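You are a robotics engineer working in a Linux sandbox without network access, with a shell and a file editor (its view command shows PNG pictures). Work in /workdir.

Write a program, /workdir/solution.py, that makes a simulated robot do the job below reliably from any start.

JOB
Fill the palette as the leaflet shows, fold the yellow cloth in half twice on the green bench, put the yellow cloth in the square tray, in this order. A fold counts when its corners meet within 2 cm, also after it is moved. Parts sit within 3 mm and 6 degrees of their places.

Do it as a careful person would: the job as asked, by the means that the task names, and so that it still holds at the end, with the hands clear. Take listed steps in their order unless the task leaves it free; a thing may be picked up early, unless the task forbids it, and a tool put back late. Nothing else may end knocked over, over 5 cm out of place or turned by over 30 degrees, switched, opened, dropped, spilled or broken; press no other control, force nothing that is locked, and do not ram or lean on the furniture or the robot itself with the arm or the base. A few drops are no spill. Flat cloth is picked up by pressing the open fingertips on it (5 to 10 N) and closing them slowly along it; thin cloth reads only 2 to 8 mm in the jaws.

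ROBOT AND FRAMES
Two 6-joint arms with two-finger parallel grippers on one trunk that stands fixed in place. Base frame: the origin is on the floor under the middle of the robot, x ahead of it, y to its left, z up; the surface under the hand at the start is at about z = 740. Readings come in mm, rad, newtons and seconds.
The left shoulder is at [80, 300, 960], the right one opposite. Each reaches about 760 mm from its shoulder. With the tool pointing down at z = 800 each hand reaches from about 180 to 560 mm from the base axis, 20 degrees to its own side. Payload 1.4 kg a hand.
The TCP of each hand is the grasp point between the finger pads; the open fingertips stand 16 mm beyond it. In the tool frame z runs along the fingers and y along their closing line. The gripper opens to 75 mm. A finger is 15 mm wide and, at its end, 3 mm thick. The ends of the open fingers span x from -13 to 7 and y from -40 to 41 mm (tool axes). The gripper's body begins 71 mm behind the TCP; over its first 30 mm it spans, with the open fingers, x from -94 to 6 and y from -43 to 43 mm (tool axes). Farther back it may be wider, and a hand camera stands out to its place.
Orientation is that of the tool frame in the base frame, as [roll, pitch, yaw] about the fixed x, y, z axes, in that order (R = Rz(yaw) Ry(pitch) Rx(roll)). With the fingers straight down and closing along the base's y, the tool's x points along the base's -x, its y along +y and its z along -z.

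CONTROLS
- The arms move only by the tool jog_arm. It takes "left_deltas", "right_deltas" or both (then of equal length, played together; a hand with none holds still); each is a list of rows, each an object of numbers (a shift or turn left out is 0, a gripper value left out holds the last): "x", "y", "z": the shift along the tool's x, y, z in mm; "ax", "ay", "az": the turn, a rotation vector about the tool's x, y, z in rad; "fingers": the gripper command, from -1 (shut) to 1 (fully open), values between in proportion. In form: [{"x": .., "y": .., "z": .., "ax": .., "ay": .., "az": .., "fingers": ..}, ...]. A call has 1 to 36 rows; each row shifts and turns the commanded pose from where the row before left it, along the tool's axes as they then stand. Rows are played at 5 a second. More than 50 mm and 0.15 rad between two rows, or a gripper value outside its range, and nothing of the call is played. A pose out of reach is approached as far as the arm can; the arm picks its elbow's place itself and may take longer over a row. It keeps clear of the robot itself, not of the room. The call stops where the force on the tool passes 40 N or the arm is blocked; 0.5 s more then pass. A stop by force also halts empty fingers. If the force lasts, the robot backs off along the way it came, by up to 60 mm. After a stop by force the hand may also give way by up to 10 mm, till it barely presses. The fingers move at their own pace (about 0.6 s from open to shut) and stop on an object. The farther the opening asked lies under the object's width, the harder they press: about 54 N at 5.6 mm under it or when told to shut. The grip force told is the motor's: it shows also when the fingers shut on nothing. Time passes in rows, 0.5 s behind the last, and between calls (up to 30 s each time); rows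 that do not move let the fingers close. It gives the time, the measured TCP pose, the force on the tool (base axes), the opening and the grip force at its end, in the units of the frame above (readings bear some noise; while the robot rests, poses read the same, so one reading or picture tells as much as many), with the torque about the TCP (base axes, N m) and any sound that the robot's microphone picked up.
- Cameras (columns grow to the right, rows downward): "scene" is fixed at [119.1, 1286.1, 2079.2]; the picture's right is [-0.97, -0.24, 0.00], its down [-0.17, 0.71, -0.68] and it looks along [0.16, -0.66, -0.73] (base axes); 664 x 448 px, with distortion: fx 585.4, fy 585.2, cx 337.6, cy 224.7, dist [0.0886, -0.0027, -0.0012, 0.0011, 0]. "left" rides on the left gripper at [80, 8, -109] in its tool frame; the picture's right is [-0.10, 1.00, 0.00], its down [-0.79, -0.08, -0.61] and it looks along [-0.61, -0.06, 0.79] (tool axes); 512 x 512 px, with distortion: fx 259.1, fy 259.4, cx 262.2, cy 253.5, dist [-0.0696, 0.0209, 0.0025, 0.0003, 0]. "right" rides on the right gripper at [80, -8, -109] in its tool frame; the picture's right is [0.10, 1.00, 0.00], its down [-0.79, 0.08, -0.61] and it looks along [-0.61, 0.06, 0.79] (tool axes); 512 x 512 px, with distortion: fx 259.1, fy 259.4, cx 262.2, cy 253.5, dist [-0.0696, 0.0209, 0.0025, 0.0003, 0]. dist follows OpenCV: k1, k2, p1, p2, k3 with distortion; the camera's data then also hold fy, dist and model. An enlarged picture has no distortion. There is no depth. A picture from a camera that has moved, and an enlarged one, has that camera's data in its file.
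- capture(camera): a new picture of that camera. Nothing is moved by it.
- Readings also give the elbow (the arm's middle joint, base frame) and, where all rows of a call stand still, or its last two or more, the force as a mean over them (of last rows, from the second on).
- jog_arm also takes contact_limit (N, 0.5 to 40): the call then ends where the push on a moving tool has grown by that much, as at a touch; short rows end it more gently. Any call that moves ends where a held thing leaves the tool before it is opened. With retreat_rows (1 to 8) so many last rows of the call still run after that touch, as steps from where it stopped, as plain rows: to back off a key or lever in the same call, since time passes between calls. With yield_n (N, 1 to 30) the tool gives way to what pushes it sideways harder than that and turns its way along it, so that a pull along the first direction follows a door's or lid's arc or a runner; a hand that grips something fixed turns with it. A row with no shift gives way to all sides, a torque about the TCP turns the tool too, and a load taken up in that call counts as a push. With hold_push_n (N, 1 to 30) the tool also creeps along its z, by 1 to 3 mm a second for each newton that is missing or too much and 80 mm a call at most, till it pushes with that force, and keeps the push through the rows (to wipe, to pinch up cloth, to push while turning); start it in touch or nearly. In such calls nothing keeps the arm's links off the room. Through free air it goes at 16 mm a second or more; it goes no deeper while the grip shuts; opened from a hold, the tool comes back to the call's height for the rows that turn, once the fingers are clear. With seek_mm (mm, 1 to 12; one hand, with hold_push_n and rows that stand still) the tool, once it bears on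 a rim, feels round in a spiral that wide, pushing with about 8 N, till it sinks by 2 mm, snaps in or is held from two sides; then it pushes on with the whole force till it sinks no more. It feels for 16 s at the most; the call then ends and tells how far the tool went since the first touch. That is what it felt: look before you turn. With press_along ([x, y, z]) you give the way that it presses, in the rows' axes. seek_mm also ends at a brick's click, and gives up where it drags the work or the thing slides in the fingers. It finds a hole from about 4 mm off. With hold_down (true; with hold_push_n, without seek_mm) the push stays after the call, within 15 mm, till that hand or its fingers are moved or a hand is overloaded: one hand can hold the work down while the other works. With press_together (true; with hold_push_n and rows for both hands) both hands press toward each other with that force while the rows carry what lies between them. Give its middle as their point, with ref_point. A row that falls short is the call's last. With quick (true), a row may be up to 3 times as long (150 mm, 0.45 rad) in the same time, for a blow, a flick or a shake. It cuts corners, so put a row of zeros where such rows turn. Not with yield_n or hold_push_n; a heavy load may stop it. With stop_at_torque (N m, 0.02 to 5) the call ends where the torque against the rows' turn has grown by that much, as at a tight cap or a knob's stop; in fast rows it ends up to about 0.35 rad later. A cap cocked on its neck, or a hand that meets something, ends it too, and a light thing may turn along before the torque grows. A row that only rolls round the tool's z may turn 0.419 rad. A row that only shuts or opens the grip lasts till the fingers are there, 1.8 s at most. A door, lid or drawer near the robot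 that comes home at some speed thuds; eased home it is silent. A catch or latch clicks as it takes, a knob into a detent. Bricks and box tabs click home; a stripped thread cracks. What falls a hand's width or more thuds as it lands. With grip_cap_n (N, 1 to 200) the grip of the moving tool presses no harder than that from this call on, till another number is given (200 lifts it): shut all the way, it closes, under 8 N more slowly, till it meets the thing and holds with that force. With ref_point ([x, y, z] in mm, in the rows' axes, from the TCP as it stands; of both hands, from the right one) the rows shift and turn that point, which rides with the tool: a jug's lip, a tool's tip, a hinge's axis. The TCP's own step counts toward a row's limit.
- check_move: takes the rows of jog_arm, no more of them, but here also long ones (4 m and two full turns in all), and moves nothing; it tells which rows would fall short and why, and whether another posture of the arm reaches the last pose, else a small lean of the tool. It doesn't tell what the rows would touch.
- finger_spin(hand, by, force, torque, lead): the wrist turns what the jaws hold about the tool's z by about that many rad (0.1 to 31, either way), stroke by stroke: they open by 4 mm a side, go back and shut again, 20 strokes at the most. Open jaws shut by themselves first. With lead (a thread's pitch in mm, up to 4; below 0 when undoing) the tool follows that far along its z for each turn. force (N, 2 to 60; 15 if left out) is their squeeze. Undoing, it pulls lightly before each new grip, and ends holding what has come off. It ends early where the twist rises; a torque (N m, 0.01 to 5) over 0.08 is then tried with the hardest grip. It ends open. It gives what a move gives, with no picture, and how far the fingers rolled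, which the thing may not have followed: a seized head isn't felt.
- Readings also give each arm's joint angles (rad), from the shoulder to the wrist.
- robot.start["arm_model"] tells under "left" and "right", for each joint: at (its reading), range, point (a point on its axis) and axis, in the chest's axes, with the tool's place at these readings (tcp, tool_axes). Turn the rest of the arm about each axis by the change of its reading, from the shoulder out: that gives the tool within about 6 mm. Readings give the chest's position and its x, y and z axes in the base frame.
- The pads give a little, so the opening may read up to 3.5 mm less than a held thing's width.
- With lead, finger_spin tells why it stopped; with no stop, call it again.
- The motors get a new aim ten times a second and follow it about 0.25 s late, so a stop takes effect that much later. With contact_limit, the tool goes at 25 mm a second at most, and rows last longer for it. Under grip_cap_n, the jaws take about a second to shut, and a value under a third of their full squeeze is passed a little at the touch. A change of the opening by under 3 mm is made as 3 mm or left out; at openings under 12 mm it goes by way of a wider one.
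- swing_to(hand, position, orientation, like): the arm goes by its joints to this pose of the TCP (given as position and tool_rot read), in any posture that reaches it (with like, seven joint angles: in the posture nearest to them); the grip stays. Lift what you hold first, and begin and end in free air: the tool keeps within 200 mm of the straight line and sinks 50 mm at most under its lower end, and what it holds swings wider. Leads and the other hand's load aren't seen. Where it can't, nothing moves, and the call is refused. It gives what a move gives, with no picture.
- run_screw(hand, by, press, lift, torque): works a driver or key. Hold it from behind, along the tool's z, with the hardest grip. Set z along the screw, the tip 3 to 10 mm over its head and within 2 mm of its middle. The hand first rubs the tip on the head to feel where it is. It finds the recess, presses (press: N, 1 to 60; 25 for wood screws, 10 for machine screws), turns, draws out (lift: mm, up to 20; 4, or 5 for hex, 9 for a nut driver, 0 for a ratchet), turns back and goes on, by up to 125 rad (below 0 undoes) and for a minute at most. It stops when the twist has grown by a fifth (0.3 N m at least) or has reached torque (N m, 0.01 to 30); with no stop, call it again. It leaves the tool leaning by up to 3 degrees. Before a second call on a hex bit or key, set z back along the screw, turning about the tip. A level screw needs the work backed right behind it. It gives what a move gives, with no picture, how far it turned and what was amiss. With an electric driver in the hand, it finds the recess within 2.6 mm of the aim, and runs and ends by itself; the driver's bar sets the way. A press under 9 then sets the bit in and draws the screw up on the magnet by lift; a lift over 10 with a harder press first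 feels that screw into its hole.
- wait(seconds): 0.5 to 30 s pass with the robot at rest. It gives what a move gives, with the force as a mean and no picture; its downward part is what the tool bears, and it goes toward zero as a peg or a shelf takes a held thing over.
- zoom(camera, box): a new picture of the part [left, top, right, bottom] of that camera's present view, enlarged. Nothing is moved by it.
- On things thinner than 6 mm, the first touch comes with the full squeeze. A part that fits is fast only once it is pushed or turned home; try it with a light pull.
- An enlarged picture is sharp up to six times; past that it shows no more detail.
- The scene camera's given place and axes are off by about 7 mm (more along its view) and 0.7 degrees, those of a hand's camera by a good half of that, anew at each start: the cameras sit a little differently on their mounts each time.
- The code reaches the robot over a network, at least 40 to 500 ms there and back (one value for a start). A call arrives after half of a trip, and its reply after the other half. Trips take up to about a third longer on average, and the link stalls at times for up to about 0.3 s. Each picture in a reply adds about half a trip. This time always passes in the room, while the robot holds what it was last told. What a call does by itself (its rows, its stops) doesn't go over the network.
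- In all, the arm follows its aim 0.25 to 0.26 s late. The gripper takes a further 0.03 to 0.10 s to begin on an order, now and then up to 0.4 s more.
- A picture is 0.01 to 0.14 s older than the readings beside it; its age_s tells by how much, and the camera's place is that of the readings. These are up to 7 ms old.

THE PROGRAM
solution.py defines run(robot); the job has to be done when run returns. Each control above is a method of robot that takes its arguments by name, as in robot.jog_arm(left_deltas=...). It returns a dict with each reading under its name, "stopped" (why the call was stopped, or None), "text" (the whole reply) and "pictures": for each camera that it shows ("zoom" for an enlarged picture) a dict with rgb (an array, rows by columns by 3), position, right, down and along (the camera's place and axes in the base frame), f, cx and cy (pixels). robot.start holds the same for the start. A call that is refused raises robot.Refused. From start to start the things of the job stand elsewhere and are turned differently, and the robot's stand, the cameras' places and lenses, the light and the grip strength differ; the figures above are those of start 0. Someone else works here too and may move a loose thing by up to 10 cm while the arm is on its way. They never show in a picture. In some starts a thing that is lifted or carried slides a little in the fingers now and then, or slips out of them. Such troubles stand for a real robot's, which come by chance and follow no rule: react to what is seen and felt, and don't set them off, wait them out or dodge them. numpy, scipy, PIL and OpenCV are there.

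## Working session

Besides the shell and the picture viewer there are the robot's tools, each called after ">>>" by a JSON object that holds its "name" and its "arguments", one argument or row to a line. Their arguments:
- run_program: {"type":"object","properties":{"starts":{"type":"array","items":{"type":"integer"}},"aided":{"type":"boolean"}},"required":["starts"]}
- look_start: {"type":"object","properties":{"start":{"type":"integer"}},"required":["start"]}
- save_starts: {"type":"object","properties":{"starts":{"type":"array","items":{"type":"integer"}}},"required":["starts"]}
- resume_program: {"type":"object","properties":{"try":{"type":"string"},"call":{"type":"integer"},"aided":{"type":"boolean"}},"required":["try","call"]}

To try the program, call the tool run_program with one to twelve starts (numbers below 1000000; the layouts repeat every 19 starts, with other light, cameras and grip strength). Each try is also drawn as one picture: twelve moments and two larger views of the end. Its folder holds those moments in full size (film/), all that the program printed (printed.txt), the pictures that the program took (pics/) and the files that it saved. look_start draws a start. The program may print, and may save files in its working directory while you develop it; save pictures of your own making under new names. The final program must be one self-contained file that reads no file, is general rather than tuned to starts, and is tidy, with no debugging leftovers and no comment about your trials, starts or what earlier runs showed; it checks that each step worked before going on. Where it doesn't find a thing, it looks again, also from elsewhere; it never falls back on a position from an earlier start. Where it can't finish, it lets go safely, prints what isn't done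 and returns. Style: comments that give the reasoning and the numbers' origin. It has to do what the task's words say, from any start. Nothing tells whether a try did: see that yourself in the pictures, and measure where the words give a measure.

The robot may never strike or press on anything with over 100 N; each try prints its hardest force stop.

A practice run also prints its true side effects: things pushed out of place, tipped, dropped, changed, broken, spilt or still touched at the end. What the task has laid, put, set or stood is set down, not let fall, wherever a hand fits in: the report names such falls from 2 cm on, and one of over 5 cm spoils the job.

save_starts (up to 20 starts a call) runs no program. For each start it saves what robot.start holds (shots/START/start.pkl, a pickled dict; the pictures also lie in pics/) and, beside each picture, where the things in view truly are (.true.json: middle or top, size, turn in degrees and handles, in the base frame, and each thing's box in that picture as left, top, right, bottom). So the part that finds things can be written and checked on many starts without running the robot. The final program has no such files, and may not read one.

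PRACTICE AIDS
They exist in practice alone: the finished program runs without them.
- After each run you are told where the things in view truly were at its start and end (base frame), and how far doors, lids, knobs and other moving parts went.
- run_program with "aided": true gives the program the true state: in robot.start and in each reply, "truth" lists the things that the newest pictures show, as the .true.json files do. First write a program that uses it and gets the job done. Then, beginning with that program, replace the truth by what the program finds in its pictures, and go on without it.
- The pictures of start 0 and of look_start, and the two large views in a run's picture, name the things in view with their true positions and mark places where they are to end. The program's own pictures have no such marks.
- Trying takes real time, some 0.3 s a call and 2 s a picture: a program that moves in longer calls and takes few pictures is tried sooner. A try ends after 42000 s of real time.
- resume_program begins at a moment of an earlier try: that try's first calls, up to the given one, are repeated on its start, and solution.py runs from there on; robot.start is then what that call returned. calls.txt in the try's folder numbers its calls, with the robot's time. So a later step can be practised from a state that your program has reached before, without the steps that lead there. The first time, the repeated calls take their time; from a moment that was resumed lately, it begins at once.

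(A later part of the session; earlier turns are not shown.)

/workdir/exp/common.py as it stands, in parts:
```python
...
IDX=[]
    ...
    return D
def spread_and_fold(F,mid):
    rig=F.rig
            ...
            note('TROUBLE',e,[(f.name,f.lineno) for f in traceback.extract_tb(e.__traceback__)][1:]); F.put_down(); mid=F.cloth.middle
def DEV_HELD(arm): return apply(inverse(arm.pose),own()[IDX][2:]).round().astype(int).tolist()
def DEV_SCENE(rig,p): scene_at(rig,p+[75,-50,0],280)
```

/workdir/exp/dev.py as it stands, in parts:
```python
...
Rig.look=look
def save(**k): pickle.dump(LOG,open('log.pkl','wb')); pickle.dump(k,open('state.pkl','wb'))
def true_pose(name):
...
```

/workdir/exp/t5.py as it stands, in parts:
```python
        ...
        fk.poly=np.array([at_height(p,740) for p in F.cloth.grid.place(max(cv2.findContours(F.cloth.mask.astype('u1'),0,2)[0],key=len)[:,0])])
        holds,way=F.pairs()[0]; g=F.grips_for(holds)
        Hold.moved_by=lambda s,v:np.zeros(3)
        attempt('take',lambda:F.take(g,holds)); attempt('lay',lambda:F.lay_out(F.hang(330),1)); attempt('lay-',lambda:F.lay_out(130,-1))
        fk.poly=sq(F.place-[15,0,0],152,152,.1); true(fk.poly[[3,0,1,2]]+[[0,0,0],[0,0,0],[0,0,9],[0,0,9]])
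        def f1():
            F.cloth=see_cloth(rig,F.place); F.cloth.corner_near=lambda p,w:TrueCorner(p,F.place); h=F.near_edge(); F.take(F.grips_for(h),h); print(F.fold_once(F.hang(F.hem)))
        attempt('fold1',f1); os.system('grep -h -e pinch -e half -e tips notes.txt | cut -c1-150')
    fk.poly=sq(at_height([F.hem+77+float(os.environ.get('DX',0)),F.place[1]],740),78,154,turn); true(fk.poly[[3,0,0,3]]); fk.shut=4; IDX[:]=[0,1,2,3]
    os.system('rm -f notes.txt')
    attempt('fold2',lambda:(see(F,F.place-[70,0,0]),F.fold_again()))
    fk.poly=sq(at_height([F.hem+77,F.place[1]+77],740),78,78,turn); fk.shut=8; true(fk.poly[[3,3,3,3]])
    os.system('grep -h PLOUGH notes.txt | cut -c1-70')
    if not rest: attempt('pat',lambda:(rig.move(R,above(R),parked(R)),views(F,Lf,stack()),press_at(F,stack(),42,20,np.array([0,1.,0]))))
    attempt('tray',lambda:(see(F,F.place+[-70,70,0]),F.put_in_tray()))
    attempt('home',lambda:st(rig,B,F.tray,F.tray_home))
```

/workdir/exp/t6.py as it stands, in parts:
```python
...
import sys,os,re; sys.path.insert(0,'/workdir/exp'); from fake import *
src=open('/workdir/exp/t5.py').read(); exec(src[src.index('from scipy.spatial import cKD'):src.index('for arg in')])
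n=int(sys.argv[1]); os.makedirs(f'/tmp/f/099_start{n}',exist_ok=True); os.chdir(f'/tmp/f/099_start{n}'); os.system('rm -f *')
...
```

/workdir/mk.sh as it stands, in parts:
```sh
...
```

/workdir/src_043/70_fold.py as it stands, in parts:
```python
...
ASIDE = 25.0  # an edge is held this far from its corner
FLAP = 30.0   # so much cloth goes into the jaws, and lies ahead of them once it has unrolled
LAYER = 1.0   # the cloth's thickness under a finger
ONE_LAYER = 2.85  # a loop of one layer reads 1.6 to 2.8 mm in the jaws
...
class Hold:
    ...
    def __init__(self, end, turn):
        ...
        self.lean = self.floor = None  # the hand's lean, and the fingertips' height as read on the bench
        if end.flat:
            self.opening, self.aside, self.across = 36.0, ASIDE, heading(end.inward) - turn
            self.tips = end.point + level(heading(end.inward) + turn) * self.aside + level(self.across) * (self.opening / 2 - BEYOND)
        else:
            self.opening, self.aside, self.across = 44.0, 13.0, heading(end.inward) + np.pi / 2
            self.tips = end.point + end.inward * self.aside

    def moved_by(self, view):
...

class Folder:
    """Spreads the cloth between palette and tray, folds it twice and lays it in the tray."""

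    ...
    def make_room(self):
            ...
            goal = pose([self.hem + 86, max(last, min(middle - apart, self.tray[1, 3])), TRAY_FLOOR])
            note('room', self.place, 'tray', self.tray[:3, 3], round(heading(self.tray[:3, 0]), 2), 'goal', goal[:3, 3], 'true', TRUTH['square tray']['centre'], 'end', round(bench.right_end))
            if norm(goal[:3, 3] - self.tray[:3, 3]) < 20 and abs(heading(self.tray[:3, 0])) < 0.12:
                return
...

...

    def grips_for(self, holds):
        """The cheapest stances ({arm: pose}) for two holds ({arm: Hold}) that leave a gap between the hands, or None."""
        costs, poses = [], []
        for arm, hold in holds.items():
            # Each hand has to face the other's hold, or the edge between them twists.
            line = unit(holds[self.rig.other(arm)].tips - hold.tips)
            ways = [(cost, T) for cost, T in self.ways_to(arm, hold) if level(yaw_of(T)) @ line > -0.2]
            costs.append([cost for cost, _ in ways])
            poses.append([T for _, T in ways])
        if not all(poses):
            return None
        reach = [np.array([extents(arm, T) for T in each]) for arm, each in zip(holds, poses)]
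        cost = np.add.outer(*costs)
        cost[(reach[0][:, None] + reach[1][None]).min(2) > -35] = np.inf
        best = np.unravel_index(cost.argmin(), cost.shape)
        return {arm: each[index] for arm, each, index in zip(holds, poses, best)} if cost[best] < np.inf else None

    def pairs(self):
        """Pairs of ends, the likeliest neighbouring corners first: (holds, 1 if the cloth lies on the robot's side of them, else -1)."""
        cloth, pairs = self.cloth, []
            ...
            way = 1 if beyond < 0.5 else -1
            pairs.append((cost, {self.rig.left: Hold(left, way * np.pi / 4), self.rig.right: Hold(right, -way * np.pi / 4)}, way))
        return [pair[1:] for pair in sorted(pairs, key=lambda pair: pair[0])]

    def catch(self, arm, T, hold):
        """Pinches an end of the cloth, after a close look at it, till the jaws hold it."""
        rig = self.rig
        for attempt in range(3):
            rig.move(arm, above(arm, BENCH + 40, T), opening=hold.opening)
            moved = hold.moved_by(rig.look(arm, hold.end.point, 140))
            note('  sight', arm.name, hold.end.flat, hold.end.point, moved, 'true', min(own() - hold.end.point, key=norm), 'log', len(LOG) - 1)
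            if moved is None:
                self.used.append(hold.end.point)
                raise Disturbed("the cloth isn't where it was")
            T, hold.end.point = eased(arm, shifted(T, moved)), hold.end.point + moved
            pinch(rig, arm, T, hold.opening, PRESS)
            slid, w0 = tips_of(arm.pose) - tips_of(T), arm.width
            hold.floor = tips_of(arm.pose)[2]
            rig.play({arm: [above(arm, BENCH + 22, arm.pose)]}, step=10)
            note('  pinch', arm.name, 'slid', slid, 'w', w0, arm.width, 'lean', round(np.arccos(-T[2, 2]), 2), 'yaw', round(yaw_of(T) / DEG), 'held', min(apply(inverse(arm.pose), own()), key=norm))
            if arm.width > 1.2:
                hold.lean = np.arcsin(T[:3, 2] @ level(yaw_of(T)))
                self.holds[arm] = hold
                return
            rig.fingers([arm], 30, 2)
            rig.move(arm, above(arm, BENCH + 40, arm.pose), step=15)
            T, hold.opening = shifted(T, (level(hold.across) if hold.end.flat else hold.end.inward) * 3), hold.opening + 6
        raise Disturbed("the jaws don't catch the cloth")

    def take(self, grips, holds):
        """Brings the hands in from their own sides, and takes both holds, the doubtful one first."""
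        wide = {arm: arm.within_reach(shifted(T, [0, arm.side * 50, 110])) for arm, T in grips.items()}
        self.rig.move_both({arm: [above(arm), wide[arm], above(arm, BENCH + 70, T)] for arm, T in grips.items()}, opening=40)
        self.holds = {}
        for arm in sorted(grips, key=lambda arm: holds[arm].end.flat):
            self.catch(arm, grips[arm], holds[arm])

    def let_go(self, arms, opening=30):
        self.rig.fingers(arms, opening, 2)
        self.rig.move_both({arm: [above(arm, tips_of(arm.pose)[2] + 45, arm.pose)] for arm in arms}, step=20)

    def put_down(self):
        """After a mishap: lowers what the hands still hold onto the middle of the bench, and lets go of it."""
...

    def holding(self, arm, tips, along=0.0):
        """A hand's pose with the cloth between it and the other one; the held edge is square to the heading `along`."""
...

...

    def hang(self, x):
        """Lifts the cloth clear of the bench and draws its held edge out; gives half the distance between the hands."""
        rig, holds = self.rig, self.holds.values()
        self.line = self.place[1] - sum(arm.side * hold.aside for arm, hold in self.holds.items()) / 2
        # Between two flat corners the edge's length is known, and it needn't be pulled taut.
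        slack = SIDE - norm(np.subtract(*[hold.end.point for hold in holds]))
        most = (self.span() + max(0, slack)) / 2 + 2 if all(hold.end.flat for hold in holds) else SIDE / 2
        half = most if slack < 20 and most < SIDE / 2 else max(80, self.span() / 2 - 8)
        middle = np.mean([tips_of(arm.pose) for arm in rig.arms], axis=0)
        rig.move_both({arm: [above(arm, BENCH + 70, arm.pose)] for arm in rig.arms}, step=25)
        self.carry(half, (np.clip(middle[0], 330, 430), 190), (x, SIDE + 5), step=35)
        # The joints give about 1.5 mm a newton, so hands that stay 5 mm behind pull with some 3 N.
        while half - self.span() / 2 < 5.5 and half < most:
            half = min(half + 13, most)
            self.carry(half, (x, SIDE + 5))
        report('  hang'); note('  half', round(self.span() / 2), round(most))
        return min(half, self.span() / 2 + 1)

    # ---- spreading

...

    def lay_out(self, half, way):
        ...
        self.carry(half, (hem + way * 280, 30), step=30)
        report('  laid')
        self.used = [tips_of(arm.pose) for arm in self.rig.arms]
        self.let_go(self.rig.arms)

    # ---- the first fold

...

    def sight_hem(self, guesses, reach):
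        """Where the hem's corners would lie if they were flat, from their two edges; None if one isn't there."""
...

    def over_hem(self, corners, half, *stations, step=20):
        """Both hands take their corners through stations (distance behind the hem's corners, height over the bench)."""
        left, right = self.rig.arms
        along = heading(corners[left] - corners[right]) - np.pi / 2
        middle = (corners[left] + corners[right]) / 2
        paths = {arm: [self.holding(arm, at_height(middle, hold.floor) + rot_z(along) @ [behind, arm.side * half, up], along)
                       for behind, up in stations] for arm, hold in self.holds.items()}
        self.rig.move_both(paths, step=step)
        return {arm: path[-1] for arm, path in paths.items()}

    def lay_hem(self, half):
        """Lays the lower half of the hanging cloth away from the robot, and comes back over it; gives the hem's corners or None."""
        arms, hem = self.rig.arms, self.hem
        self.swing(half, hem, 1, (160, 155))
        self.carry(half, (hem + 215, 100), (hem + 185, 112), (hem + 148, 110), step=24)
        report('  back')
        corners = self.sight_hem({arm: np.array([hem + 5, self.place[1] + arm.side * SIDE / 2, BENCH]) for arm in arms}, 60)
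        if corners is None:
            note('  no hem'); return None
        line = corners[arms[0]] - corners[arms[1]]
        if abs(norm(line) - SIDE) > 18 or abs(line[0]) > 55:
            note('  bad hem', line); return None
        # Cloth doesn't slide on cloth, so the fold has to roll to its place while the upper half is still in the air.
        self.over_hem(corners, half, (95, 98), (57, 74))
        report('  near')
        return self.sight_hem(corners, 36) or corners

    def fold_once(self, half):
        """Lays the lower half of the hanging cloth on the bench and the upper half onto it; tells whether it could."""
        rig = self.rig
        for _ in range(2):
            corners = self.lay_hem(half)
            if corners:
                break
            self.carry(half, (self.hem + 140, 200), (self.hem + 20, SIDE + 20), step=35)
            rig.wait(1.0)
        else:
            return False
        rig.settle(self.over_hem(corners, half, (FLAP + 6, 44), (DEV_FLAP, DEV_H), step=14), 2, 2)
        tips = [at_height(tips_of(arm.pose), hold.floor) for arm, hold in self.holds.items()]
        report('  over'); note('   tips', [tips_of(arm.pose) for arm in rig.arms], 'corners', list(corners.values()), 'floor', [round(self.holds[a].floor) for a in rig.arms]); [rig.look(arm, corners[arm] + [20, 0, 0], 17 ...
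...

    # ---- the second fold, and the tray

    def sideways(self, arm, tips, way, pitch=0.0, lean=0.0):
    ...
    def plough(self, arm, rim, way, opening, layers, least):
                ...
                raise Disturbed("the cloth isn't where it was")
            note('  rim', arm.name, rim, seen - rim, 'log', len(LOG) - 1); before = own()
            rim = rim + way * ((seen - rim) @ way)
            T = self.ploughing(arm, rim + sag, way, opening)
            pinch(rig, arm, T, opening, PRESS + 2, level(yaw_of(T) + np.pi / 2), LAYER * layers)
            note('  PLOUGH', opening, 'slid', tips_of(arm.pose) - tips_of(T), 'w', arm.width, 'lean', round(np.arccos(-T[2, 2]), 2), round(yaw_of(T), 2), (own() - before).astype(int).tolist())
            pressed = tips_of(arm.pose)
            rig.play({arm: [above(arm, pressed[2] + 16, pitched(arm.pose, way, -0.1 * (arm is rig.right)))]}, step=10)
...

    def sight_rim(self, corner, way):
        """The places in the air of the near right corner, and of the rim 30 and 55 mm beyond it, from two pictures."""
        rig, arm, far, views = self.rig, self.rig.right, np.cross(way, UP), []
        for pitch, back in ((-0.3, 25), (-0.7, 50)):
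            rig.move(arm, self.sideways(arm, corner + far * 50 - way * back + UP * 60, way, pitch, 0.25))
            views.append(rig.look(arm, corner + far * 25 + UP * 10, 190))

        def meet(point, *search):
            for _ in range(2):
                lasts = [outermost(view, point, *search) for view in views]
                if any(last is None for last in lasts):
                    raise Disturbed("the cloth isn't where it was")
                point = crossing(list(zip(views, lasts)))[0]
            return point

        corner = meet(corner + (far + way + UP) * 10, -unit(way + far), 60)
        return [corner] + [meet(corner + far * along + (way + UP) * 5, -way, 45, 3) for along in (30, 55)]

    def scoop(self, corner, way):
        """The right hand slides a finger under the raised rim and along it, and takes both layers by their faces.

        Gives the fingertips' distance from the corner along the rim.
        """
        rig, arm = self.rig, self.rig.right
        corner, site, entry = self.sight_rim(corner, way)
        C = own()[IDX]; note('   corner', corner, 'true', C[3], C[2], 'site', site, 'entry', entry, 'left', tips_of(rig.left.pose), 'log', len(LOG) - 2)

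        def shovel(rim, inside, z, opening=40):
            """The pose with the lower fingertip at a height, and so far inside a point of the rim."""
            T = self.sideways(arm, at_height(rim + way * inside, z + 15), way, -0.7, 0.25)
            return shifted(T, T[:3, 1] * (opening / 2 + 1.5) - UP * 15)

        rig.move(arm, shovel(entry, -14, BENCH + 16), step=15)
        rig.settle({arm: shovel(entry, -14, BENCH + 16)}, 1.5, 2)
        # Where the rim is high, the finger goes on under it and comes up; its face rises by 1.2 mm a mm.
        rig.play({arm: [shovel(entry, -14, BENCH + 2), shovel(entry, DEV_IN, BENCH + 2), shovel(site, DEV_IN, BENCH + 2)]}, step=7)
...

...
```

```bash
cd /workdir; python3 - <<'E'
p='/workdir/src/70_fold.py'; s=open(p).read()
def rep(a,b,n=1):
    global s
    assert s.count(a)>=1,a
    s=s.replace(a,b)
def between(a,b,new):
    global s
    i=s.index(a); j=s.index(b,i) if b else len(s); s=s[:i]+new+s[j:]
rep('''        if end.flat:
            self.opening, self.aside, self.across = 36.0, ASIDE, heading(end.inward) - turn
            self.tips = end.point + level(heading(end.inward) + turn) * self.aside + level(self.across) * (self.opening / 2 - BEYOND)
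        else:
            self.opening, self.aside, self.across = 44.0, 13.0, heading(end.inward) + np.pi / 2
            self.tips = end.point + end.inward * self.aside
''','''        if end.flat:
            self.opening, self.aside, self.across, self.along = 36.0, ASIDE, heading(end.inward) - turn, level(heading(end.inward) + turn)
        else:
            self.opening, self.aside, self.across, self.along = 44.0, 13.0, heading(end.inward) + np.pi / 2, end.inward
        self.tips = end.point + self.along * self.aside + level(self.across) * (self.opening / 2 - BEYOND) * end.flat
''')
rep("'end', round(bench.right_end))\n","'end', round(bench.right_end))  #dev\n")
between('    def grips_for(self, holds):','    def pairs(self):','''    def grips_for(self, holds):
        """The cheapest stances ({arm: pose}) for holds ({arm: Hold}) that leave a gap between the hands, or None."""
        arms, costs, poses = self.rig.arms, [], []
        tips = [holds[arm].tips if arm in holds else tips_of(arm.pose) for arm in arms]
        for arm in arms:
            # Each hand has to face the other one, or the edge between them twists.
            line = unit(tips[1] - tips[0]) * arm.side
            ways = [(cost, T) for cost, T in self.ways_to(arm, holds[arm]) if level(yaw_of(T)) @ line > -0.2] if arm in holds else [(0, arm.pose)]
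            costs.append([cost for cost, _ in ways])
            poses.append([T for _, T in ways])
        if not all(poses):
            return None
        reach = [np.array([extents(arm, T) for T in each]) for arm, each in zip(arms, poses)]
        cost = np.add.outer(*costs)
        cost[(reach[0][:, None] + reach[1][None]).min(2) > -35] = np.inf
        best = np.unravel_index(cost.argmin(), cost.shape)
        return {arm: each[index] for arm, each, index in zip(arms, poses, best) if arm in holds} if cost[best] < np.inf else None

''')
rep('''            pairs.append((cost, {self.rig.left''','''            # Laid down away from the robot, the cloth turns its untouched corners to the hands.
            pairs.append((cost - 0.25 * way, {self.rig.left''')
between('    def catch(self, arm, T, hold):','    def let_go(self, arms','''    def catch(self, arm, T, hold):
        """Pinches an end of the cloth, after a close look at it, till the jaws hold it."""
        rig = self.rig
        for _ in range(3):
            rig.move(arm, above(arm, BENCH + 40, T), opening=hold.opening)
            moved = hold.moved_by(rig.look(arm, hold.end.point, 140))
            note('  sight', arm.name, hold.end.flat, hold.end.point, moved, 'true', min(own() - hold.end.point, key=norm), 'log', len(LOG) - 1)  #dev
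            if moved is None:
                self.used.append(hold.end.point)
                raise Disturbed("the cloth isn't where it was")
            T, hold.end.point = eased(arm, shifted(T, moved)), hold.end.point + moved
            pinch(rig, arm, T, hold.opening, PRESS)
            slid, w0 = tips_of(arm.pose) - tips_of(T), arm.width  #dev
            hold.floor, hold.aside = tips_of(arm.pose)[2], (tips_of(arm.pose) - hold.end.point) @ hold.along
            rig.play({arm: [above(arm, BENCH + 22, arm.pose)]}, step=10)
            note('  pinch', arm.name, 'slid', slid, 'w', w0, arm.width, 'lean', round(np.arccos(-T[2, 2]), 2), 'yaw', round(yaw_of(T) / DEG), 'held', min(apply(inverse(arm.pose), own()), key=norm))  #dev
            if arm.width > 1.2:
                hold.lean = np.arcsin(T[:3, 2] @ level(yaw_of(T)))
                self.holds[arm] = hold
                return
            rig.fingers([arm], 30, 2)
            rig.move(arm, above(arm, BENCH + 40, arm.pose), step=15)
            T, hold.opening = shifted(T, (level(hold.across) if hold.end.flat else hold.end.inward) * 3), hold.opening + 6
        raise Disturbed("the jaws don't catch the cloth")

    def take(self, holds):
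        """Brings the hands in from their own sides and takes the holds, the doubtful one first; tells whether they get at them."""
        grips = self.grips_for(holds)
        if grips is None:
            return False
        note('TAKE', [(a.name, bool(h.end.flat), round(float(h.end.merit), 1), int(norm(own() - h.end.point).argmin()), round(norm(own() - h.end.point).min())) for a, h in holds.items()])  #dev
        wide = {arm: arm.within_reach(shifted(T, [0, arm.side * 50, 110])) for arm, T in grips.items()}
        self.rig.move_both({arm: [above(arm), wide[arm], above(arm, BENCH + 70, T)] for arm, T in grips.items()}, opening=40)
        for arm in sorted(grips, key=lambda arm: holds[arm].end.flat):
            self.catch(arm, grips[arm], holds[arm])
        return True

''')
between('    def hang(self, x):','    # ---- spreading','''    def hang(self, x):
        """Lifts the cloth clear of the bench and draws its held edge out; gives half the distance between the hands."""
        rig, holds = self.rig, self.holds.values()
        self.line = self.place[1] - self.offset()
        # Between two flat corners the edge's length is known, and it needn't be pulled taut.
        most = SIDE / 2 + (3 - np.mean([hold.aside for hold in holds])) * all(hold.end.flat for hold in holds)
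        half = np.clip(self.span() / 2 - 8, 80, most)
        middle = np.mean([tips_of(arm.pose) for arm in rig.arms], axis=0)
        rig.move_both({arm: [above(arm, BENCH + 70, arm.pose)] for arm in rig.arms}, step=25)
        self.carry(half, (np.clip(middle[0], 330, 430), 190), (x, SIDE + 5), step=35)
        # The joints give about 1.5 mm a newton, so hands that stay 5 mm behind pull with some 3 N.
        while half - self.span() / 2 < 5.5 and half < most:
            half = min(half + 13, most)
            self.carry(half, (x, SIDE + 5))
        report('  hang'); note('  half', round(self.span() / 2), round(most), [round(h.aside) for h in holds])  #dev
        return min(half, self.span() / 2 + 1)

''')
rep('''    def holding(self, arm, tips''','''    def offset(self):
        """How far the middle of the held edge lies to the left of the point midway between the hands."""
        return sum(arm.side * hold.aside for arm, hold in self.holds.items()) / 2

    def holding(self, arm, tips''')
rep("report('  laid')\n        self.used","report('  laid')  #dev\n        self.used")
between('    # ---- the first fold','    def sight_hem(','''    def peel(self, arm, length):
        """Draws the held near corner up and outward, till the edge that showed as `length` has unrolled; takes its other corner."""
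        rig, other, start = self.rig, self.rig.other(arm), at_height(tips_of(arm.pose), BENCH)
        out = np.clip(2 * (SIDE - length) - 55, 50, 170)  # a fold rolls half as far as its upper layer goes
        # The last step lets the end of the edge sink back onto the bench.
        rig.move(arm, *[arm.within_reach(on_tips(start + [x, arm.side * y, up], hand_down(-arm.side * 1.27, lean)))
                        for x, y, up, lean in ((10, 0, 70, 0.15), (35, out, 185, 0.3), (35, out + 40, 125, 0.35))], step=25)
        guess = at_height(tips_of(arm.pose), BENCH) - [25, arm.side * 220, 0]
        rig.move(other, leaning(other, guess + [30, other.side * 40, 130], 0.0), opening=JAW)
        tips = [tip for tip in tips_in(rig.look(other, guess, 280)) if norm(tip.point - guess) < 110 and tip.inward @ level(arm.side * np.pi / 4) > 0.5]
        report('  peeled'); note('   guess', guess, [(tip.point, round(tip.doubt, 1)) for tip in tips], 'log', len(LOG) - 1); scene_at(rig, guess + [120, 0, 0], 550)  #dev
        tip = min(tips, key=lambda tip: tip.doubt + norm(tip.point - guess) / 40, default=None)
        if tip is None or not self.take({other: Hold(End(at_height(tip.point, BENCH), tip.inward, 1, tip.doubt < 3.5), arm.side * np.pi / 4)}):
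            raise Disturbed("no second corner comes out of the cloth")

    def take_near_edge(self):
        """Takes the near edge by its two corners, if the cloth lies about open; tells whether it did."""
        rig, frame = self.rig, self.cloth.frame()
        corners = {arm: self.cloth.corner_near(point, 55) for arm, point in zip(rig.arms, (frame[3], frame[0]))}
        corners = {arm: corner for arm, corner in corners.items() if corner and corner.doubt < 3}
        if self.cloth.area < 0.58 * SIDE ** 2:
            return False
        line = corners[rig.right].point - corners[rig.left].point if len(corners) == 2 else unit(frame[0] - frame[3]) * 250

        def hold(arm, inward):
            return Hold(End(corners[arm].point, inward, 1, True, corners[arm].height), -arm.side * np.pi / 4)

        if abs(norm(line) - SIDE) < 20:
            return self.take({arm: hold(arm, level(heading(line) + np.pi / 2 - arm.side * np.pi / 4)) for arm in rig.arms})
        # One side is rolled under or pleated. The end of that fold looks like a corner, but stands higher and grips thicker.
        for arm in sorted(corners, key=lambda arm: corners[arm].height + 2 * corners[arm].doubt):
            rig.move(rig.other(arm), above(rig.other(arm)), parked(rig.other(arm)))
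            if self.take({arm: hold(arm, corners[arm].inward)}):
                if arm.width < ONE_LAYER:
                    self.peel(arm, norm(line))
                    return True
                self.let_go([arm])
        return False

    def spread(self):
        """Hangs the cloth up by two ends. If they are clean corners it is folded, else laid out; tells whether it was folded."""
        way = -1
        if not self.take_near_edge():
            way = next((way for holds, way in self.pairs()[:8] if self.take(holds)), None)
            if way is None:
                raise Disturbed("the hands can't get at the cloth")
        clean = way < 0 and all(hold.end.flat and arm.width < ONE_LAYER for arm, hold in self.holds.items())
        half = self.hang(self.hem if clean else self.place[0] - 100 * way)
        if clean and half > 120 and self.fold_once(half):
            return True
        self.lay_out(half, way)
        return False

    # ---- the first fold

''')
rep("'log', len(LOG) - 1)\n            hem, side","'log', len(LOG) - 1)  #dev\n            hem, side")
between('    def over_hem(','    # ---- the second fold','''    def over_hem(self, corners, half, *stations, step=20):
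        """Both hands take their corners through stations (how far these are short of the hem's corners, height over the bench)."""
        left, right = self.rig.arms
        along = heading(corners[left] - corners[right]) - np.pi / 2
        middle = (corners[left] + corners[right]) / 2
        paths = {arm: [self.holding(arm, at_height(middle, hold.floor) + rot_z(along) @ [short + FLAP[arm.name], arm.side * half - self.offset(), up], along)
                       for short, up in stations] for arm, hold in self.holds.items()}
        self.rig.move_both(paths, step=step)
        return {arm: path[-1] for arm, path in paths.items()}

    def lay_hem(self, half):
        """Lays the lower half of the hanging cloth away from the robot, and comes back over it; gives the hem's corners or None."""
        arms, hem = self.rig.arms, self.hem
        self.swing(half, hem, 1, (160, 155))
        self.carry(half, (hem + 215, 100), (hem + 185, 112), (hem + 148, 110), step=24)
        report('  back')  #dev
        corners = self.sight_hem({arm: np.array([hem + 5, self.place[1] + arm.side * SIDE / 2, BENCH]) for arm in arms}, 60)
        if corners is None:
            return None
        line = corners[arms[0]] - corners[arms[1]]
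        if abs(norm(line) - SIDE) > 18 or abs(line[0]) > 55:
            note('  bad hem', line)  #dev
            return None
        # Cloth doesn't slide on cloth, so the fold has to roll to its place while the upper half is still in the air.
        self.over_hem(corners, half, (60, 98), (40, 74))
        report('  near')  #dev
        return self.sight_hem(corners, 36) or corners

    def stroke_down(self, arms, way):
        """Lets go of a border so that it falls ahead: the hind finger stands while the jaws open, and then follows it."""
        starts = {arm: arm.pose for arm in arms}
        self.rig.move_both({arm: [shifted(T, way * 14)] for arm, T in starts.items()}, step=7, opening=32)
        report('  open'); [self.rig.look(arm, tips_of(arm.pose) + way * 15, 170) for arm in arms]  #dev
        self.rig.move_both({arm: [shifted(T, way * 24 + UP * 6), above(arm, BENCH + 65, shifted(T, way * 24))] for arm, T in starts.items()}, step=12)

    def fold_once(self, half):
        """Lays the lower half of the hanging cloth on the bench and the upper half onto it; tells whether it could."""
        rig = self.rig
        TAG[0] = 'fold1'  #dev
        for _ in range(2):
            corners = self.lay_hem(half)
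            if corners:
                break
            self.carry(half, (self.hem + 140, 200), (self.hem + 20, SIDE + 20), step=35)
            rig.wait(1.0)
        else:
            return False
        rig.settle(self.over_hem(corners, half, (20, 44), (9, 25), (0, DEV_H), step=14), 2, 2)
        report('  over'); note('   tips', [tips_of(arm.pose) for arm in rig.arms], 'corners', list(corners.values()), 'floor', [round(self.holds[a].floor) for a in rig.arms]); [rig.look(arm, corners[arm] + [20, 0, 0], 170) for arm in rig.arms]  #dev
        self.stroke_down(rig.arms, np.cross(UP, unit(corners[rig.left] - corners[rig.right])))
        report('DROPPED')  #dev
        self.corners = corners
        return True

''')
rep("FLAP = 30.0   # so much cloth goes into the jaws, and lies ahead of them once it has unrolled\n",'FLAP = {"left": 38.0, "right": 31.0}  # so much cloth lies ahead of the jaws once it has unrolled from them\n')
rep("'log', len(LOG) - 1); before = own()\n","'log', len(LOG) - 1); before = own()  #dev\n")
rep("(own() - before).astype(int).tolist())\n","(own() - before).astype(int).tolist())  #dev\n")
between('    def sight_rim(','    def put_in_tray','''    def sight_rim(self, corner, way):
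        """The places in the air of the near right corner, and of the rim 30 and 55 mm beyond it, from two pictures."""
        rig, arm, far, views = self.rig, self.rig.right, np.cross(way, UP), []
        for back, up in ((20, 75), (75, 52)):  # turned alike, the hand errs alike in both
            rig.move(arm, self.sideways(arm, corner + far * 50 - way * back + UP * up, way, -0.7, 0.25))
            views.append(rig.look(arm, corner + far * 25 + UP * 10, 190))

        def meet(point, *search):
            for _ in range(2):
                lasts = [outermost(view, point, *search) for view in views]
                if any(last is None for last in lasts):
                    raise Disturbed("the cloth isn't where it was")
                point = crossing(list(zip(views, lasts)))[0]
            return views[0].on_plane(views[0].project(point), max(point[2], CLOTH_TOP))

        corner = meet(corner + (far + way + UP) * 10, -unit(way + far), 60)
        return [corner] + [meet(corner + far * along + (way + UP) * 5, -way, 45, 3) for along in (30, 55)]

    def scoop(self, corner, way):
        """The right hand slides a finger under the raised rim and along it, and takes both layers by their faces.

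        Gives the fingertips' distance from the corner along the rim.
        """
        rig, arm, bite = self.rig, self.rig.right, 12
        corner, site, entry = self.sight_rim(corner, way)
        C = own()[IDX]; note('   corner', corner, 'true', C[3], C[2], 'site', site, 'entry', entry, 'left', tips_of(rig.left.pose), 'log', len(LOG) - 2)  #dev

        def shovel(rim, inside, z, opening=40):
            """The pose with the lower fingertip at a height, and so far inside a point of the rim."""
            T = self.sideways(arm, at_height(rim + way * inside, z + 15), way, -0.7, 0.25)
            return shifted(T, T[:3, 1] * (opening / 2 + 1.5) - UP * 15)

        rig.move(arm, shovel(entry, -14, BENCH + 16), step=15)
        rig.settle({arm: shovel(entry, -14, BENCH + 16)}, 1.5, 2)
        # Where the rim is high, the finger goes on under it and comes up; its face rises by 1.2 mm a mm.
        rig.play({arm: [shovel(entry, -14, BENCH), shovel(entry, bite, BENCH), shovel(site, bite, BENCH)]}, step=7)
        report('  slid'); note('   tips', tips_of(arm.pose) - tips_of(shovel(site, bite, BENCH))); rig.look(arm, site, 130)  #dev
        for opening in (40, 24, 12, 0):
            rig.play({arm: [shovel(site, bite, max(BENCH + 6, site[2] - 1.2 * bite), opening)]}, step=5, opening=opening)
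        rig.fingers([arm], 0, 2)
        report('  gripped w %.1f' % arm.width); note('   held', DEV_HELD(arm), 'tips', tips_of(arm.pose)); rig.look(arm, site, 130)  #dev
        if arm.width < 1.2:
            raise Disturbed("the jaws don't catch the cloth")
        return norm(site - corner)

    def fold_again(self):
        """Turns the right half of the doubled cloth over onto the left half, like a page.

        A pinch at the corners would take the top layer only. So the left hand lifts the fold's end,
        where the layers are one, and the right hand gets under both.
        """
        rig, frame = self.rig, self.cloth.frame()
        left, right = rig.arms
        way = unit(frame[2] + frame[3] - frame[0] - frame[1])
        far = np.cross(way, UP)
        rig.move_both({right: [above(right), self.sideways(right, frame[0] - way * 130 + far * 40 + UP * 110, way, -0.7)],
                       left: [above(left), self.sideways(left, frame[1] + way * 110 + UP * 110, way)]}, opening=40)
        rig.move(left, self.sideways(left, frame[1] - far * 22 + UP * 90, way))
        pressed = self.plough(left, frame[1] - far * DEV_FROM, way, 34, DEV_STEP, 1.2)
        # Pitched to the left, this hand makes room for the other one.
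        lifted = [self.sideways(left, pressed + (way * 12 - far * 6 + UP * 52) * share, way, pitch, 0.2) for share, pitch in ((0.5, 0.3), (0.8, 0.9), (1, 0.9))]
        rig.move(left, *lifted, step=15)
        rig.settle({left: lifted[-1]}, 4, 1)
        report('  lift')  #dev
        aside = self.scoop(frame[0], way)
        starts = {arm: at_height(tips_of(arm.pose), BENCH) for arm in rig.arms}
        apart = norm(tips_of(left.pose) - tips_of(right.pose)) - 4
        # Where each hand's fingertips have to end, from the lower corners, and how it is pitched and leant at start and end.
        ends = {right: far * aside - way * DEV_FLAP2, left: far * (aside + apart) - way * 24 + UP * 4}
        turns = {right: np.array([(-0.7, 0.2), (-0.1, 0.3)]), left: np.array([(0.9, 0.15), (0.9, 0.05)])}
        lower = frame[3]
        note('   aside', round(aside), 'apart', round(apart), 'lower', lower)  #dev

        def over(short, up):
            share = 1 - short / (SIDE - 40)
            return {arm: self.sideways(arm, start + share * (lower + ends[arm] - start) + UP * up, way,
                                       *turns[arm][0] + min(1, 1.25 * share) * (turns[arm][1] - turns[arm][0])) for arm, start in starts.items()}

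        def go(*stations, step=22):
            rig.move_both({arm: [over(*station)[arm] for station in stations] for arm in rig.arms}, step=step)
            if min(left.width, right.width) < 1:
                raise Disturbed("the cloth slipped out of a hand")

        go((245, 66), step=15)
        report('  up'); note('   held', DEV_HELD(right)); rig.look(right, tips_of(right.pose) - far * 20, 200)  #dev
        # The fold rolls only one way, so the page stays slack till the lower corners have been seen.
        go((195, 100), (135, 115), (90, 106), (58, 85))
        seen = outermost(rig.look(right, lower, 200), lower + UP * 4, unit(way - far), 50)
        report('  close'); note('   held', DEV_HELD(right), 'seen', seen); DEV_SCENE(rig, lower)  #dev
        lower = lower if seen is None else at_height(seen, BENCH)
        go((32, 58), (12, 34), (0, 16), step=12)
        rig.settle(over(0, 16), 2.5, 1)
        report('  over'); note('   tips', [tips_of(arm.pose) for arm in rig.arms], 'held', DEV_HELD(right)); rig.look(right, lower, 160); DEV_SCENE(rig, lower)  #dev
        # The left hand draws back along its fingers, which unrolls the loop that it held.
        rig.fingers([left], 24, 2)
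        rig.move(left, shifted(left.pose, UP * 10 - left.pose[:3, 2] * 45), shifted(left.pose, UP * 70 + way * 85), step=14)
        report('  left off')  #dev
        self.stroke_down([right], way)
        rig.move_both({arm: [above(arm, BENCH + 100, shifted(arm.pose, way * arm.side * 30))] for arm in rig.arms}, step=25)
        return lower

''')
rep("scene_at(rig, start, 380)\n","scene_at(rig, start, 380)  #dev\n")
rep("report('  wall')\n","report('  wall')  #dev\n")
rep("'w', arm.width)\n        self.let_go([arm], 26)","'w', arm.width)  #dev\n        self.let_go([arm], 26)")
open(p,'w').write(s)
E
grep -n "note(\|report(\|DEV_\|TAG" src/70_fold.py | grep -v '#dev' | cut -c1-160; sed -n '/def sight_hem/,/return corners/p' src/70_fold.py
```

```text
365:        rig.settle(self.over_hem(corners, half, (20, 44), (9, 25), (0, DEV_H), step=14), 2, 2)
474:        pressed = self.plough(left, frame[1] - far * DEV_FROM, way, 34, DEV_STEP, 1.2)
484:        ends = {right: far * aside - way * DEV_FLAP2, left: far * (aside + apart) - way * 24 + UP * 4}
    def sight_hem(self, guesses, reach):
        """Where the hem's corners would lie if they were flat, from their two edges; None if one isn't there."""
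        corners, inward = {}, unit(np.subtract(*guesses.values()))
        onward = np.cross(inward, UP)
        for arm, guess in guesses.items():
            view, outward = self.rig.look(arm, guess + onward * 30, 240), inward * arm.side
            tip = outermost(view, guess, unit(outward - onward), reach)
            if tip is None:
                return None
            edges = [outermost(view, tip + along * 40, out, 35, 6) for along, out in ((-outward, -onward), (onward, outward))]
            note('   sight', arm.name, 'tip', tip, 'edges', edges, 'true', min(own(), key=lambda p: norm(p - tip) + p[2]), 'log', len(LOG) - 1)  #dev
            hem, side = (tip if edge is None else edge for edge in edges)
            corners[arm] = at_height(hem + outward * ((side - hem) @ outward), BENCH)
        return corners
```

```bash
cd /workdir; python3 - <<'E'
p='/workdir/src/70_fold.py'; s=open(p).read()
s=s.replace('''class Folder:''','''class TopHold(Hold):
    """A hold on the top layer alone, well behind a near corner of the doubled cloth."""

    def __init__(self, corner, along, onward):
        self.end, self.along, self.across = End(corner, onward, 0), along, heading(onward)
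        self.opening, self.tips = 36.0, corner + along * 30 + onward * 50

    def moved_by(self, view):
        return np.zeros(3)


class Folder:''')
s=s.replace('''    # ---- the second fold, and the tray
''','''    def unfold(self):
        """Takes the doubled cloth up by its top layer, and lays it out with the other edge toward the robot."""
        frame = self.cloth.frame()
        way = unit(frame[3] - frame[0])
        if not self.take({arm: TopHold(corner, -way * arm.side, np.cross(way, UP)) for arm, corner in zip(self.rig.arms, (frame[3], frame[0]))}):
            raise Disturbed("the hands can't get at the cloth")
        self.lay_out(self.hang(self.place[0] - 100), 1)

    # ---- the second fold, and the tray
''')
open(p,'w').write(s)
p='/workdir/exp/dev.py'; s=open(p).read()
s=s.replace("def save(**k): pickle.dump(LOG,open('log.pkl','wb'));","""class Jpg:
    def __init__(s,a): s.b=cv2.imencode('.jpg',np.ascontiguousarray(a),[cv2.IMWRITE_JPEG_QUALITY,96,cv2.IMWRITE_JPEG_SAMPLING_FACTOR,cv2.IMWRITE_JPEG_SAMPLING_FACTOR_444])[1]
    def __reduce__(s): return cv2.imdecode,(s.b,1)
def save(**k): pickle.dump([dict(l,pic=dict(l['pic'],rgb=Jpg(l['pic']['rgb']))) for l in LOG],open('log.pkl','wb'));""")
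open(p,'w').write(s)
p='/workdir/exp/common.py'; s=open(p).read()
i=s.index('def spread_and_fold'); j=s.index('def DEV_HELD')
s=s[:i]+'''def inspect(F,arm,p,outward):
    rig=F.rig
    for lean in (0.32,0.05):
        for turn in (0,0.3,-0.3,0.6,-0.6):
            T=above(arm,BENCH+50,camera_on(arm,hand_down(heading(-outward)+turn,lean),p,190,(0,-0.35)))
            if F.bench.allows(arm,T,BENCH+40,0.04): rig.move(arm,T,opening=JAW); rig.look(arm,p,170); break
def trouble(e): note('TROUBLE',e,[(f.name,f.lineno) for f in traceback.extract_tb(e.__traceback__)][1:])
ROUND=[0]
def spread_and_fold(F,mid,rounds):
    for _ in range(rounds):
        TAG[0]='round%d'%ROUND[0]; ROUND[0]+=1
        try:
            see(F,mid); mid=F.place; F.holds={}
            if F.spread(): return True
        except Disturbed as e:
            trouble(e); F.put_down(); mid=F.cloth.middle
'''+s[j:]
open(p,'w').write(s)
E
cat > exp/e27.py <<'E'
ORDER=[7,13,17,3,10,16,4,14,0,6,9,2]; N=ORDER.index(START) if START in ORDER else int(os.environ.get('N',0))
DEV_H=[11,16][N%2]; DEV_FROM=[24,32][N//2%2]; DEV_STEP=[2,3][N%2]; DEV_FLAP2=19
def main(rig,pal):
    LIMIT[:]=[rig.robot.time+900,4,time.time()-T0+4200]; F=Folder(rig,pal); L,R=rig.arms; I=lambda D:np.round(D).astype(int).tolist(); now=lambda:('call',rig.robot.calls,round(time.time()-T0))
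    TAG[0]='room'; F.make_room(); mid=F.bench.grid.points(BENCH)[F.bench.cloth].mean(0); dev_clear(F)
    for again in range(2):
        if not spread_and_fold(F,mid,5): print('not flat'); return
        TAG[0]='check1'; rig.move_both({a:[above(a,BENCH+80)] for a in rig.arms})
        for a in rig.arms: inspect(F,a,F.corners[a],level(np.pi-a.side*np.pi/4))
        mid=at_height([F.hem+80,F.place[1]],BENCH); c=see(F,mid); D=report('FOLD1'); print('rounds',ROUND[0],'fold1',I(D[:2]),*now())
        if D[1]<20 or again and D[1]<45: break
        if again: return
        TAG[0]='round_undo'; F.holds={}; F.unfold(); mid=F.place
    TAG[0]='fold2'; low=F.fold_again(); TAG[0]='stack'; rig.move(R,above(R),parked(R)); inspect(F,L,low,level(0.75*np.pi))
    c=see(F,low+[75,-75,0]); D=report('FOLD2'); print('fold2',I(D[-1]),c.lies_as(SIDE/2,SIDE/2),*now())
    if D[-1]>70: return
    TAG[0]='tray'; F.put_in_tray(); rig.move(R,above(R)); print('tray',I(report('TRAY')[-1]),*now())
    TAG[0]='intray'; hover(rig,F.bench,R,F.tray[:3,3],330); rig.look(R,F.tray[:3,3],300); inspect(F,R,stack(),level(0.75*np.pi))
E
cat exp/show.py exp/showtag.py | head -30
python3 - <<'E'
s=open('/workdir/exp/t5.py').read()
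s=s.replace("holds,way=F.pairs()[0]; g=F.grips_for(holds)","holds,way=F.pairs()[0]").replace("F.take(g,holds)","F.take(holds)")
s=s.replace("h=F.near_edge(); F.take(F.grips_for(h),h); print(F.fold_once(F.hang(F.hem)))","print(F.spread()); rig.move_both({a:[above(a,BENCH+80)] for a in rig.arms}); [inspect(F,a,F.corners[a],level(np.pi-a.side*np.pi/4)) for a in rig.arms]")
s=s.replace("        attempt('fold1',f1);","""        for arm,Lg in ((Lf,250),(Lf,195),(R,250),(R,195)):
            def pl():
                P=sq(F.place,152,152,0); P[[0,1] if arm is Lf else [2,3],1]+=arm.side*(304-Lg); fk.poly=P; true(P); F.cloth=see_cloth(rig,F.place); F.cloth.area=1e5
                F.cloth.corner_near=lambda p,w:TrueCorner(p,p+level(-arm.side*np.pi/4)) if (p[1]-P[:,1].mean())*arm.side>0 else None
                class T_: doubt=0; inward=level(arm.side*np.pi/4)
                ti=G['tips_in']; pe=F.peel
                def fake_tips(v): T_.point=at_height(tips_of(arm.pose),BENCH)-[20,arm.side*float(os.environ.get('S',205)),0]; return [T_]
                G['tips_in']=fake_tips; F.peel=lambda a,l:pe(a,Lg); F.holds={}
                try: assert F.take_near_edge(); F.lay_out(F.hang(F.hem),-1)
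                finally: G['tips_in']=ti; del F.peel
            attempt(f'peel {arm.name} {Lg}',pl)
        fk.poly=sq(F.place-[15,0,0],152,152,.1)
        attempt('fold1',f1);""")
s=s.replace("    os.system('rm -f notes.txt')\n","    os.system('rm -f notes.txt')\n    if not rest: attempt('unfold',lambda:(see(F,F.place-[70,0,0]),F.unfold()))\n")
s=s.replace("views(F,Lf,stack()),press_at(F,stack(),42,20,np.array([0,1.,0]))","inspect(F,Lf,stack(),level(0.75*np.pi))")
s=s.replace("    attempt('home'","    attempt('intray',lambda:(rig.move(R,above(R)),inspect(F,R,F.tray[:3,3]+[-70,70,0],level(0.75*np.pi))))\n    attempt('home'")
open('/workdir/exp/t5.py','w').write(s)
E
./mk.sh exp/common.py exp/e27.py; time python3 exp/t5.py 034:9 034:0 2>&1 | cut -c1-200
```

```text
import sys,glob,pickle
sys.path.insert(0,'/workdir/exp'); from sheet import sheet
# show.py RUNNO "ids" cols size [starts]
ims=[];tags=[]
for r in sorted(glob.glob(f'/workdir/runs/{int(sys.argv[1]):03d}_*')):
    if len(sys.argv)>5 and r.split('start')[-1] not in sys.argv[5].split(','): continue
    L=pickle.load(open(r+'/log.pkl','rb')); n=len(L)
    for i in eval(sys.argv[2]):
        if -n<=i<n: ims.append(L[i]['pic']['rgb'][:,:,::-1]); tags.append(f"s{r.split('start')[-1]} {i%n} {L[i]['cam'][0]} {L[i]['tag']}")
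sheet(ims,int(sys.argv[3]),int(sys.argv[4]),tags=tags)
import sys,glob,pickle
sys.path.insert(0,'/workdir/exp'); from sheet import sheet
# showtag.py RUNNO "tag:slice,..." cols size starts
ims=[];tags=[]
for s in sys.argv[5].split(','):
    L=pickle.load(open(f'/workdir/runs/{int(sys.argv[1]):03d}_start{s}/log.pkl','rb'))
    for part in sys.argv[2].split(';'):
        tag,ids=part.split('=')
        have=[i for i,l in enumerate(L) if l['tag']==tag]
        for k in eval(ids):
            if -len(have)<=k<len(have): i=have[k]; ims.append(L[i]['pic']['rgb'][:,:,::-1]); tags.append(f"s{s} {i} {L[i]['cam'][0]} {tag}")
sheet(ims,int(sys.argv[3]),int(sys.argv[4]),tags=tags)
names ok
  pinch right slid [-0. -0. -2.] w 2 2 lean 0.63 yaw 77 held [24.4 -8.  25. ]
  pinch left slid [ 0.  0. -2.] w 2 2 lean 0.35 yaw -74 held [30.2  6.9 25.5]
  half 154 154 [13, 25]
  pinch left slid [ 0.  0. -2.] w 2 2 lean 0.0 yaw -90 held [ 26. -11.  38.]
  pinch right slid [-0.  0. -2.] w 2 2 lean 0.28 yaw 90 held [-92.9  38.   65.9]
  half 132 132 [25, 25]
  pinch left slid [ 0.  0. -2.] w 2 2 lean 0.0 yaw -90 held [ 26. -11.  38.]
  pinch right slid [-0. -0. -2.] w 2 2 lean 0.35 yaw 90 held [13.3 38.  34.9]
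  half 132 132 [25, 25]
  pinch right slid [ 0.  -0.  -2.1] w 2 2 lean 0.0 yaw 90 held [26.  11.  38.1]
  pinch left slid [ 0.1  0.  -2. ] w 2 2 lean 0.35 yaw -90 held [-89.1 -38.   72.3]
  half 132 132 [25, 25]
  pinch right slid [ 0. -0. -2.] w 2 2 lean 0.0 yaw 90 held [26. 11. 38.]
  pinch left slid [ 0. -0. -2.] w 2 2 lean 0.35 yaw -90 held [ 13.2 -38.   34.9]
  half 132 132 [25, 25]
  pinch left slid [ 0.  0. -2.] w 2 2 lean 0.14 yaw -84 held [-66.9   8.7  47.8]
  pinch right slid [ 0. -0. -2.] w 2 2 lean 0.0 yaw 96 held [11.1 10.3 38. ]
  half 132 132 [25, 25]
   tips [array([328. , 162.1, 749. ]), array([ 321.1, -102. ,  748.9])] corners [array([290., 184., 740.]), array([ 290., -124.,  740.])] floor [738, 
  PLOUGH 34 slid [ 0.1 18.4 -1. ] w 4 lean 0.5 0.0 [[0, 0, 0], [0, 0, 
  pinch right slid [-0.  0. -2.] w 2 2 lean 0.35 yaw 92 held [ 17.9 -14.   32.2]
  pinch left slid [-0. -0. -2.] w 2 2 lean 0.28 yaw -39 held [31.3 11.3 29.1]
  half 154 154 [13, 25]
  pinch left slid [-0. -0. -2.] w 2 2 lean 0.0 yaw -90 held [ 26. -12.  38.]
  pinch right slid [ 0. -0. -2.] w 2 2 lean 0.28 yaw 90 held [-92.9  39.   65.9]
  half 132 132 [25, 25]
  pinch left slid [-0. -0. -2.] w 2 2 lean 0.0 yaw -90 held [ 26.1 -12.   38. ]
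  pinch right slid [-0. -0. -2.] w 2 2 lean 0.42 yaw 90 held [14.5 39.  34.1]
  half 132 132 [25, 25]
  pinch right slid [ 0. -0. -2.] w 2 2 lean 0.0 yaw 90 held [26. 12. 38.]
  pinch left slid [ 0.  0. -2.] w 2 2 lean 0.35 yaw -90 held [-89.1 -39.   72.4]
  half 132 132 [25, 25]
  pinch right slid [ 0. -0. -2.] w 2 2 lean 0.0 yaw 90 held [26. 12. 38.]
  pinch left slid [-0.1  0.  -2. ] w 2 2 lean 0.35 yaw -90 held [ 13.2 -39.   35. ]
  half 132 132 [25, 25]
  pinch left slid [ 0.   0.  -1.9] w 2 2 lean 0.14 yaw -84 held [-66.6   8.8  47.7]
  pinch right slid [ 0.  0. -2.] w 2 2 lean 0.0 yaw 96 held [10.8 10.6 37.9]
  half 132 132 [25, 25]
   tips [array([328. , 162. , 749.1]), array([ 321., -102.,  749.])] corners [array([290., 184., 740.]), array([ 290., -124.,  740.])] floor [738, 738
  PLOUGH 34 slid [ 1.1 18.5 -0.7] w 4 lean 0.5 0.0 [[0, 0, 0], [0, 0, 
   room ok 11 {'wrist': (353, 1), 'x': (357, 1), 'gap': (99, 1)}
9 [439.  30. 740.] [ 394. -240.  745.] [ 371. -309.  745.] 241 -402 [451. 862. 862. 862. 862. 862.]
   clear ok 1 {}
   take ok 28 {'gap': (44, 20), 'wrist': (240, 21), 'x': (398, 14)}
   lay ok 19 {'gap': (44, 26), 'wrist': (240, 26), 'x': (400, 25)}
   lay- ok 9 {'wrist': (355, 44), 'x': (238, 43)}
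   peel left 250 ok 72 {'wrist': (212, 80), 'x': (241, 88), 'gap': (51, 80)}
   peel left 195 ok 77 {'wrist': (222, 125), 'x': (241, 133), 'gap': (56, 125)}
   peel right 250 ok 70 {'wrist': (207, 170), 'x': (241, 178), 'gap': (49, 170)}
   peel right 195 ok 75 {'wrist': (207, 215), 'x': (241, 223), 'gap': (48, 215)}
True
   fold1 ok 72 {'wrist': (193, 253), 'x': (220, 242), 'gap': (65, 253)}
   unfold ok 51 {'gap': (67, 315), 'wrist': (188, 315), 'x': (254, 288)}
   fold2 ok 68 {'wrist': (218, 375), 'x': (181, 375), 'gap': (17, 354)}
   pat ok 13 {'wrist': (327, 382), 'x': (228, 386), 'gap': (99, 382)}
   tray ok 36 {'gap': (99, 391), 'wrist': (322, 395), 'x': (263, 406)}
   intray ok 7 {'gap': (99, 414), 'wrist': (811, 415), 'x': (256, 418)}
   home ok 12 {'gap': (99, 421), 'wrist': (835, 421), 'x': (292, 421)}
   room ok 12 {'wrist': (322, 1), 'x': (294, 4), 'gap': (99, 1)}
0 [404.  30. 740.] [ 301. -294.  745.] [ 371. -309.  745.] 160 -450 [778. 805. 862. 862. 703. 568.]
   clear ok 1 {}
   take ok 28 {'gap': (38, 23), 'wrist': (209, 20), 'x': (345, 23)}
   lay ok 19 {'gap': (32, 26), 'wrist': (208, 26), 'x': (417, 25)}
   lay- ok 9 {'wrist': (290, 41), 'x': (231, 43)}
   peel left 250 ok 70 {'wrist': (211, 80), 'x': (214, 63), 'gap': (51, 80)}
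   peel left 195 ok 75 {'wrist': (234, 125), 'x': (214, 108), 'gap': (61, 125)}
   peel right 250 ok 70 {'wrist': (206, 170), 'x': (214, 153), 'gap': (49, 170)}
   peel right 195 ok 73 {'wrist': (206, 215), 'x': (214, 198), 'gap': (48, 215)}
True
   fold1 ok 72 {'wrist': (196, 253), 'x': (185, 242), 'gap': (67, 253)}
   unfold ok 51 {'gap': (67, 315), 'wrist': (188, 315), 'x': (260, 288)}
   fold2 ok 68 {'wrist': (218, 371), 'x': (181, 375), 'gap': (21, 375)}
   pat ok 13 {'wrist': (327, 382), 'x': (234, 386), 'gap': (99, 382)}
   tray ok 35 {'gap': (99, 389), 'wrist': (322, 395), 'x': (254, 389)}
   intray ok 7 {'gap': (99, 414), 'wrist': (807, 415), 'x': (255, 418)}
   home ok 11 {'gap': (99, 421), 'wrist': (832, 421), 'x': (295, 421)}
real	0m29.136s
user	0m27.246s
sys	0m2.279s
```

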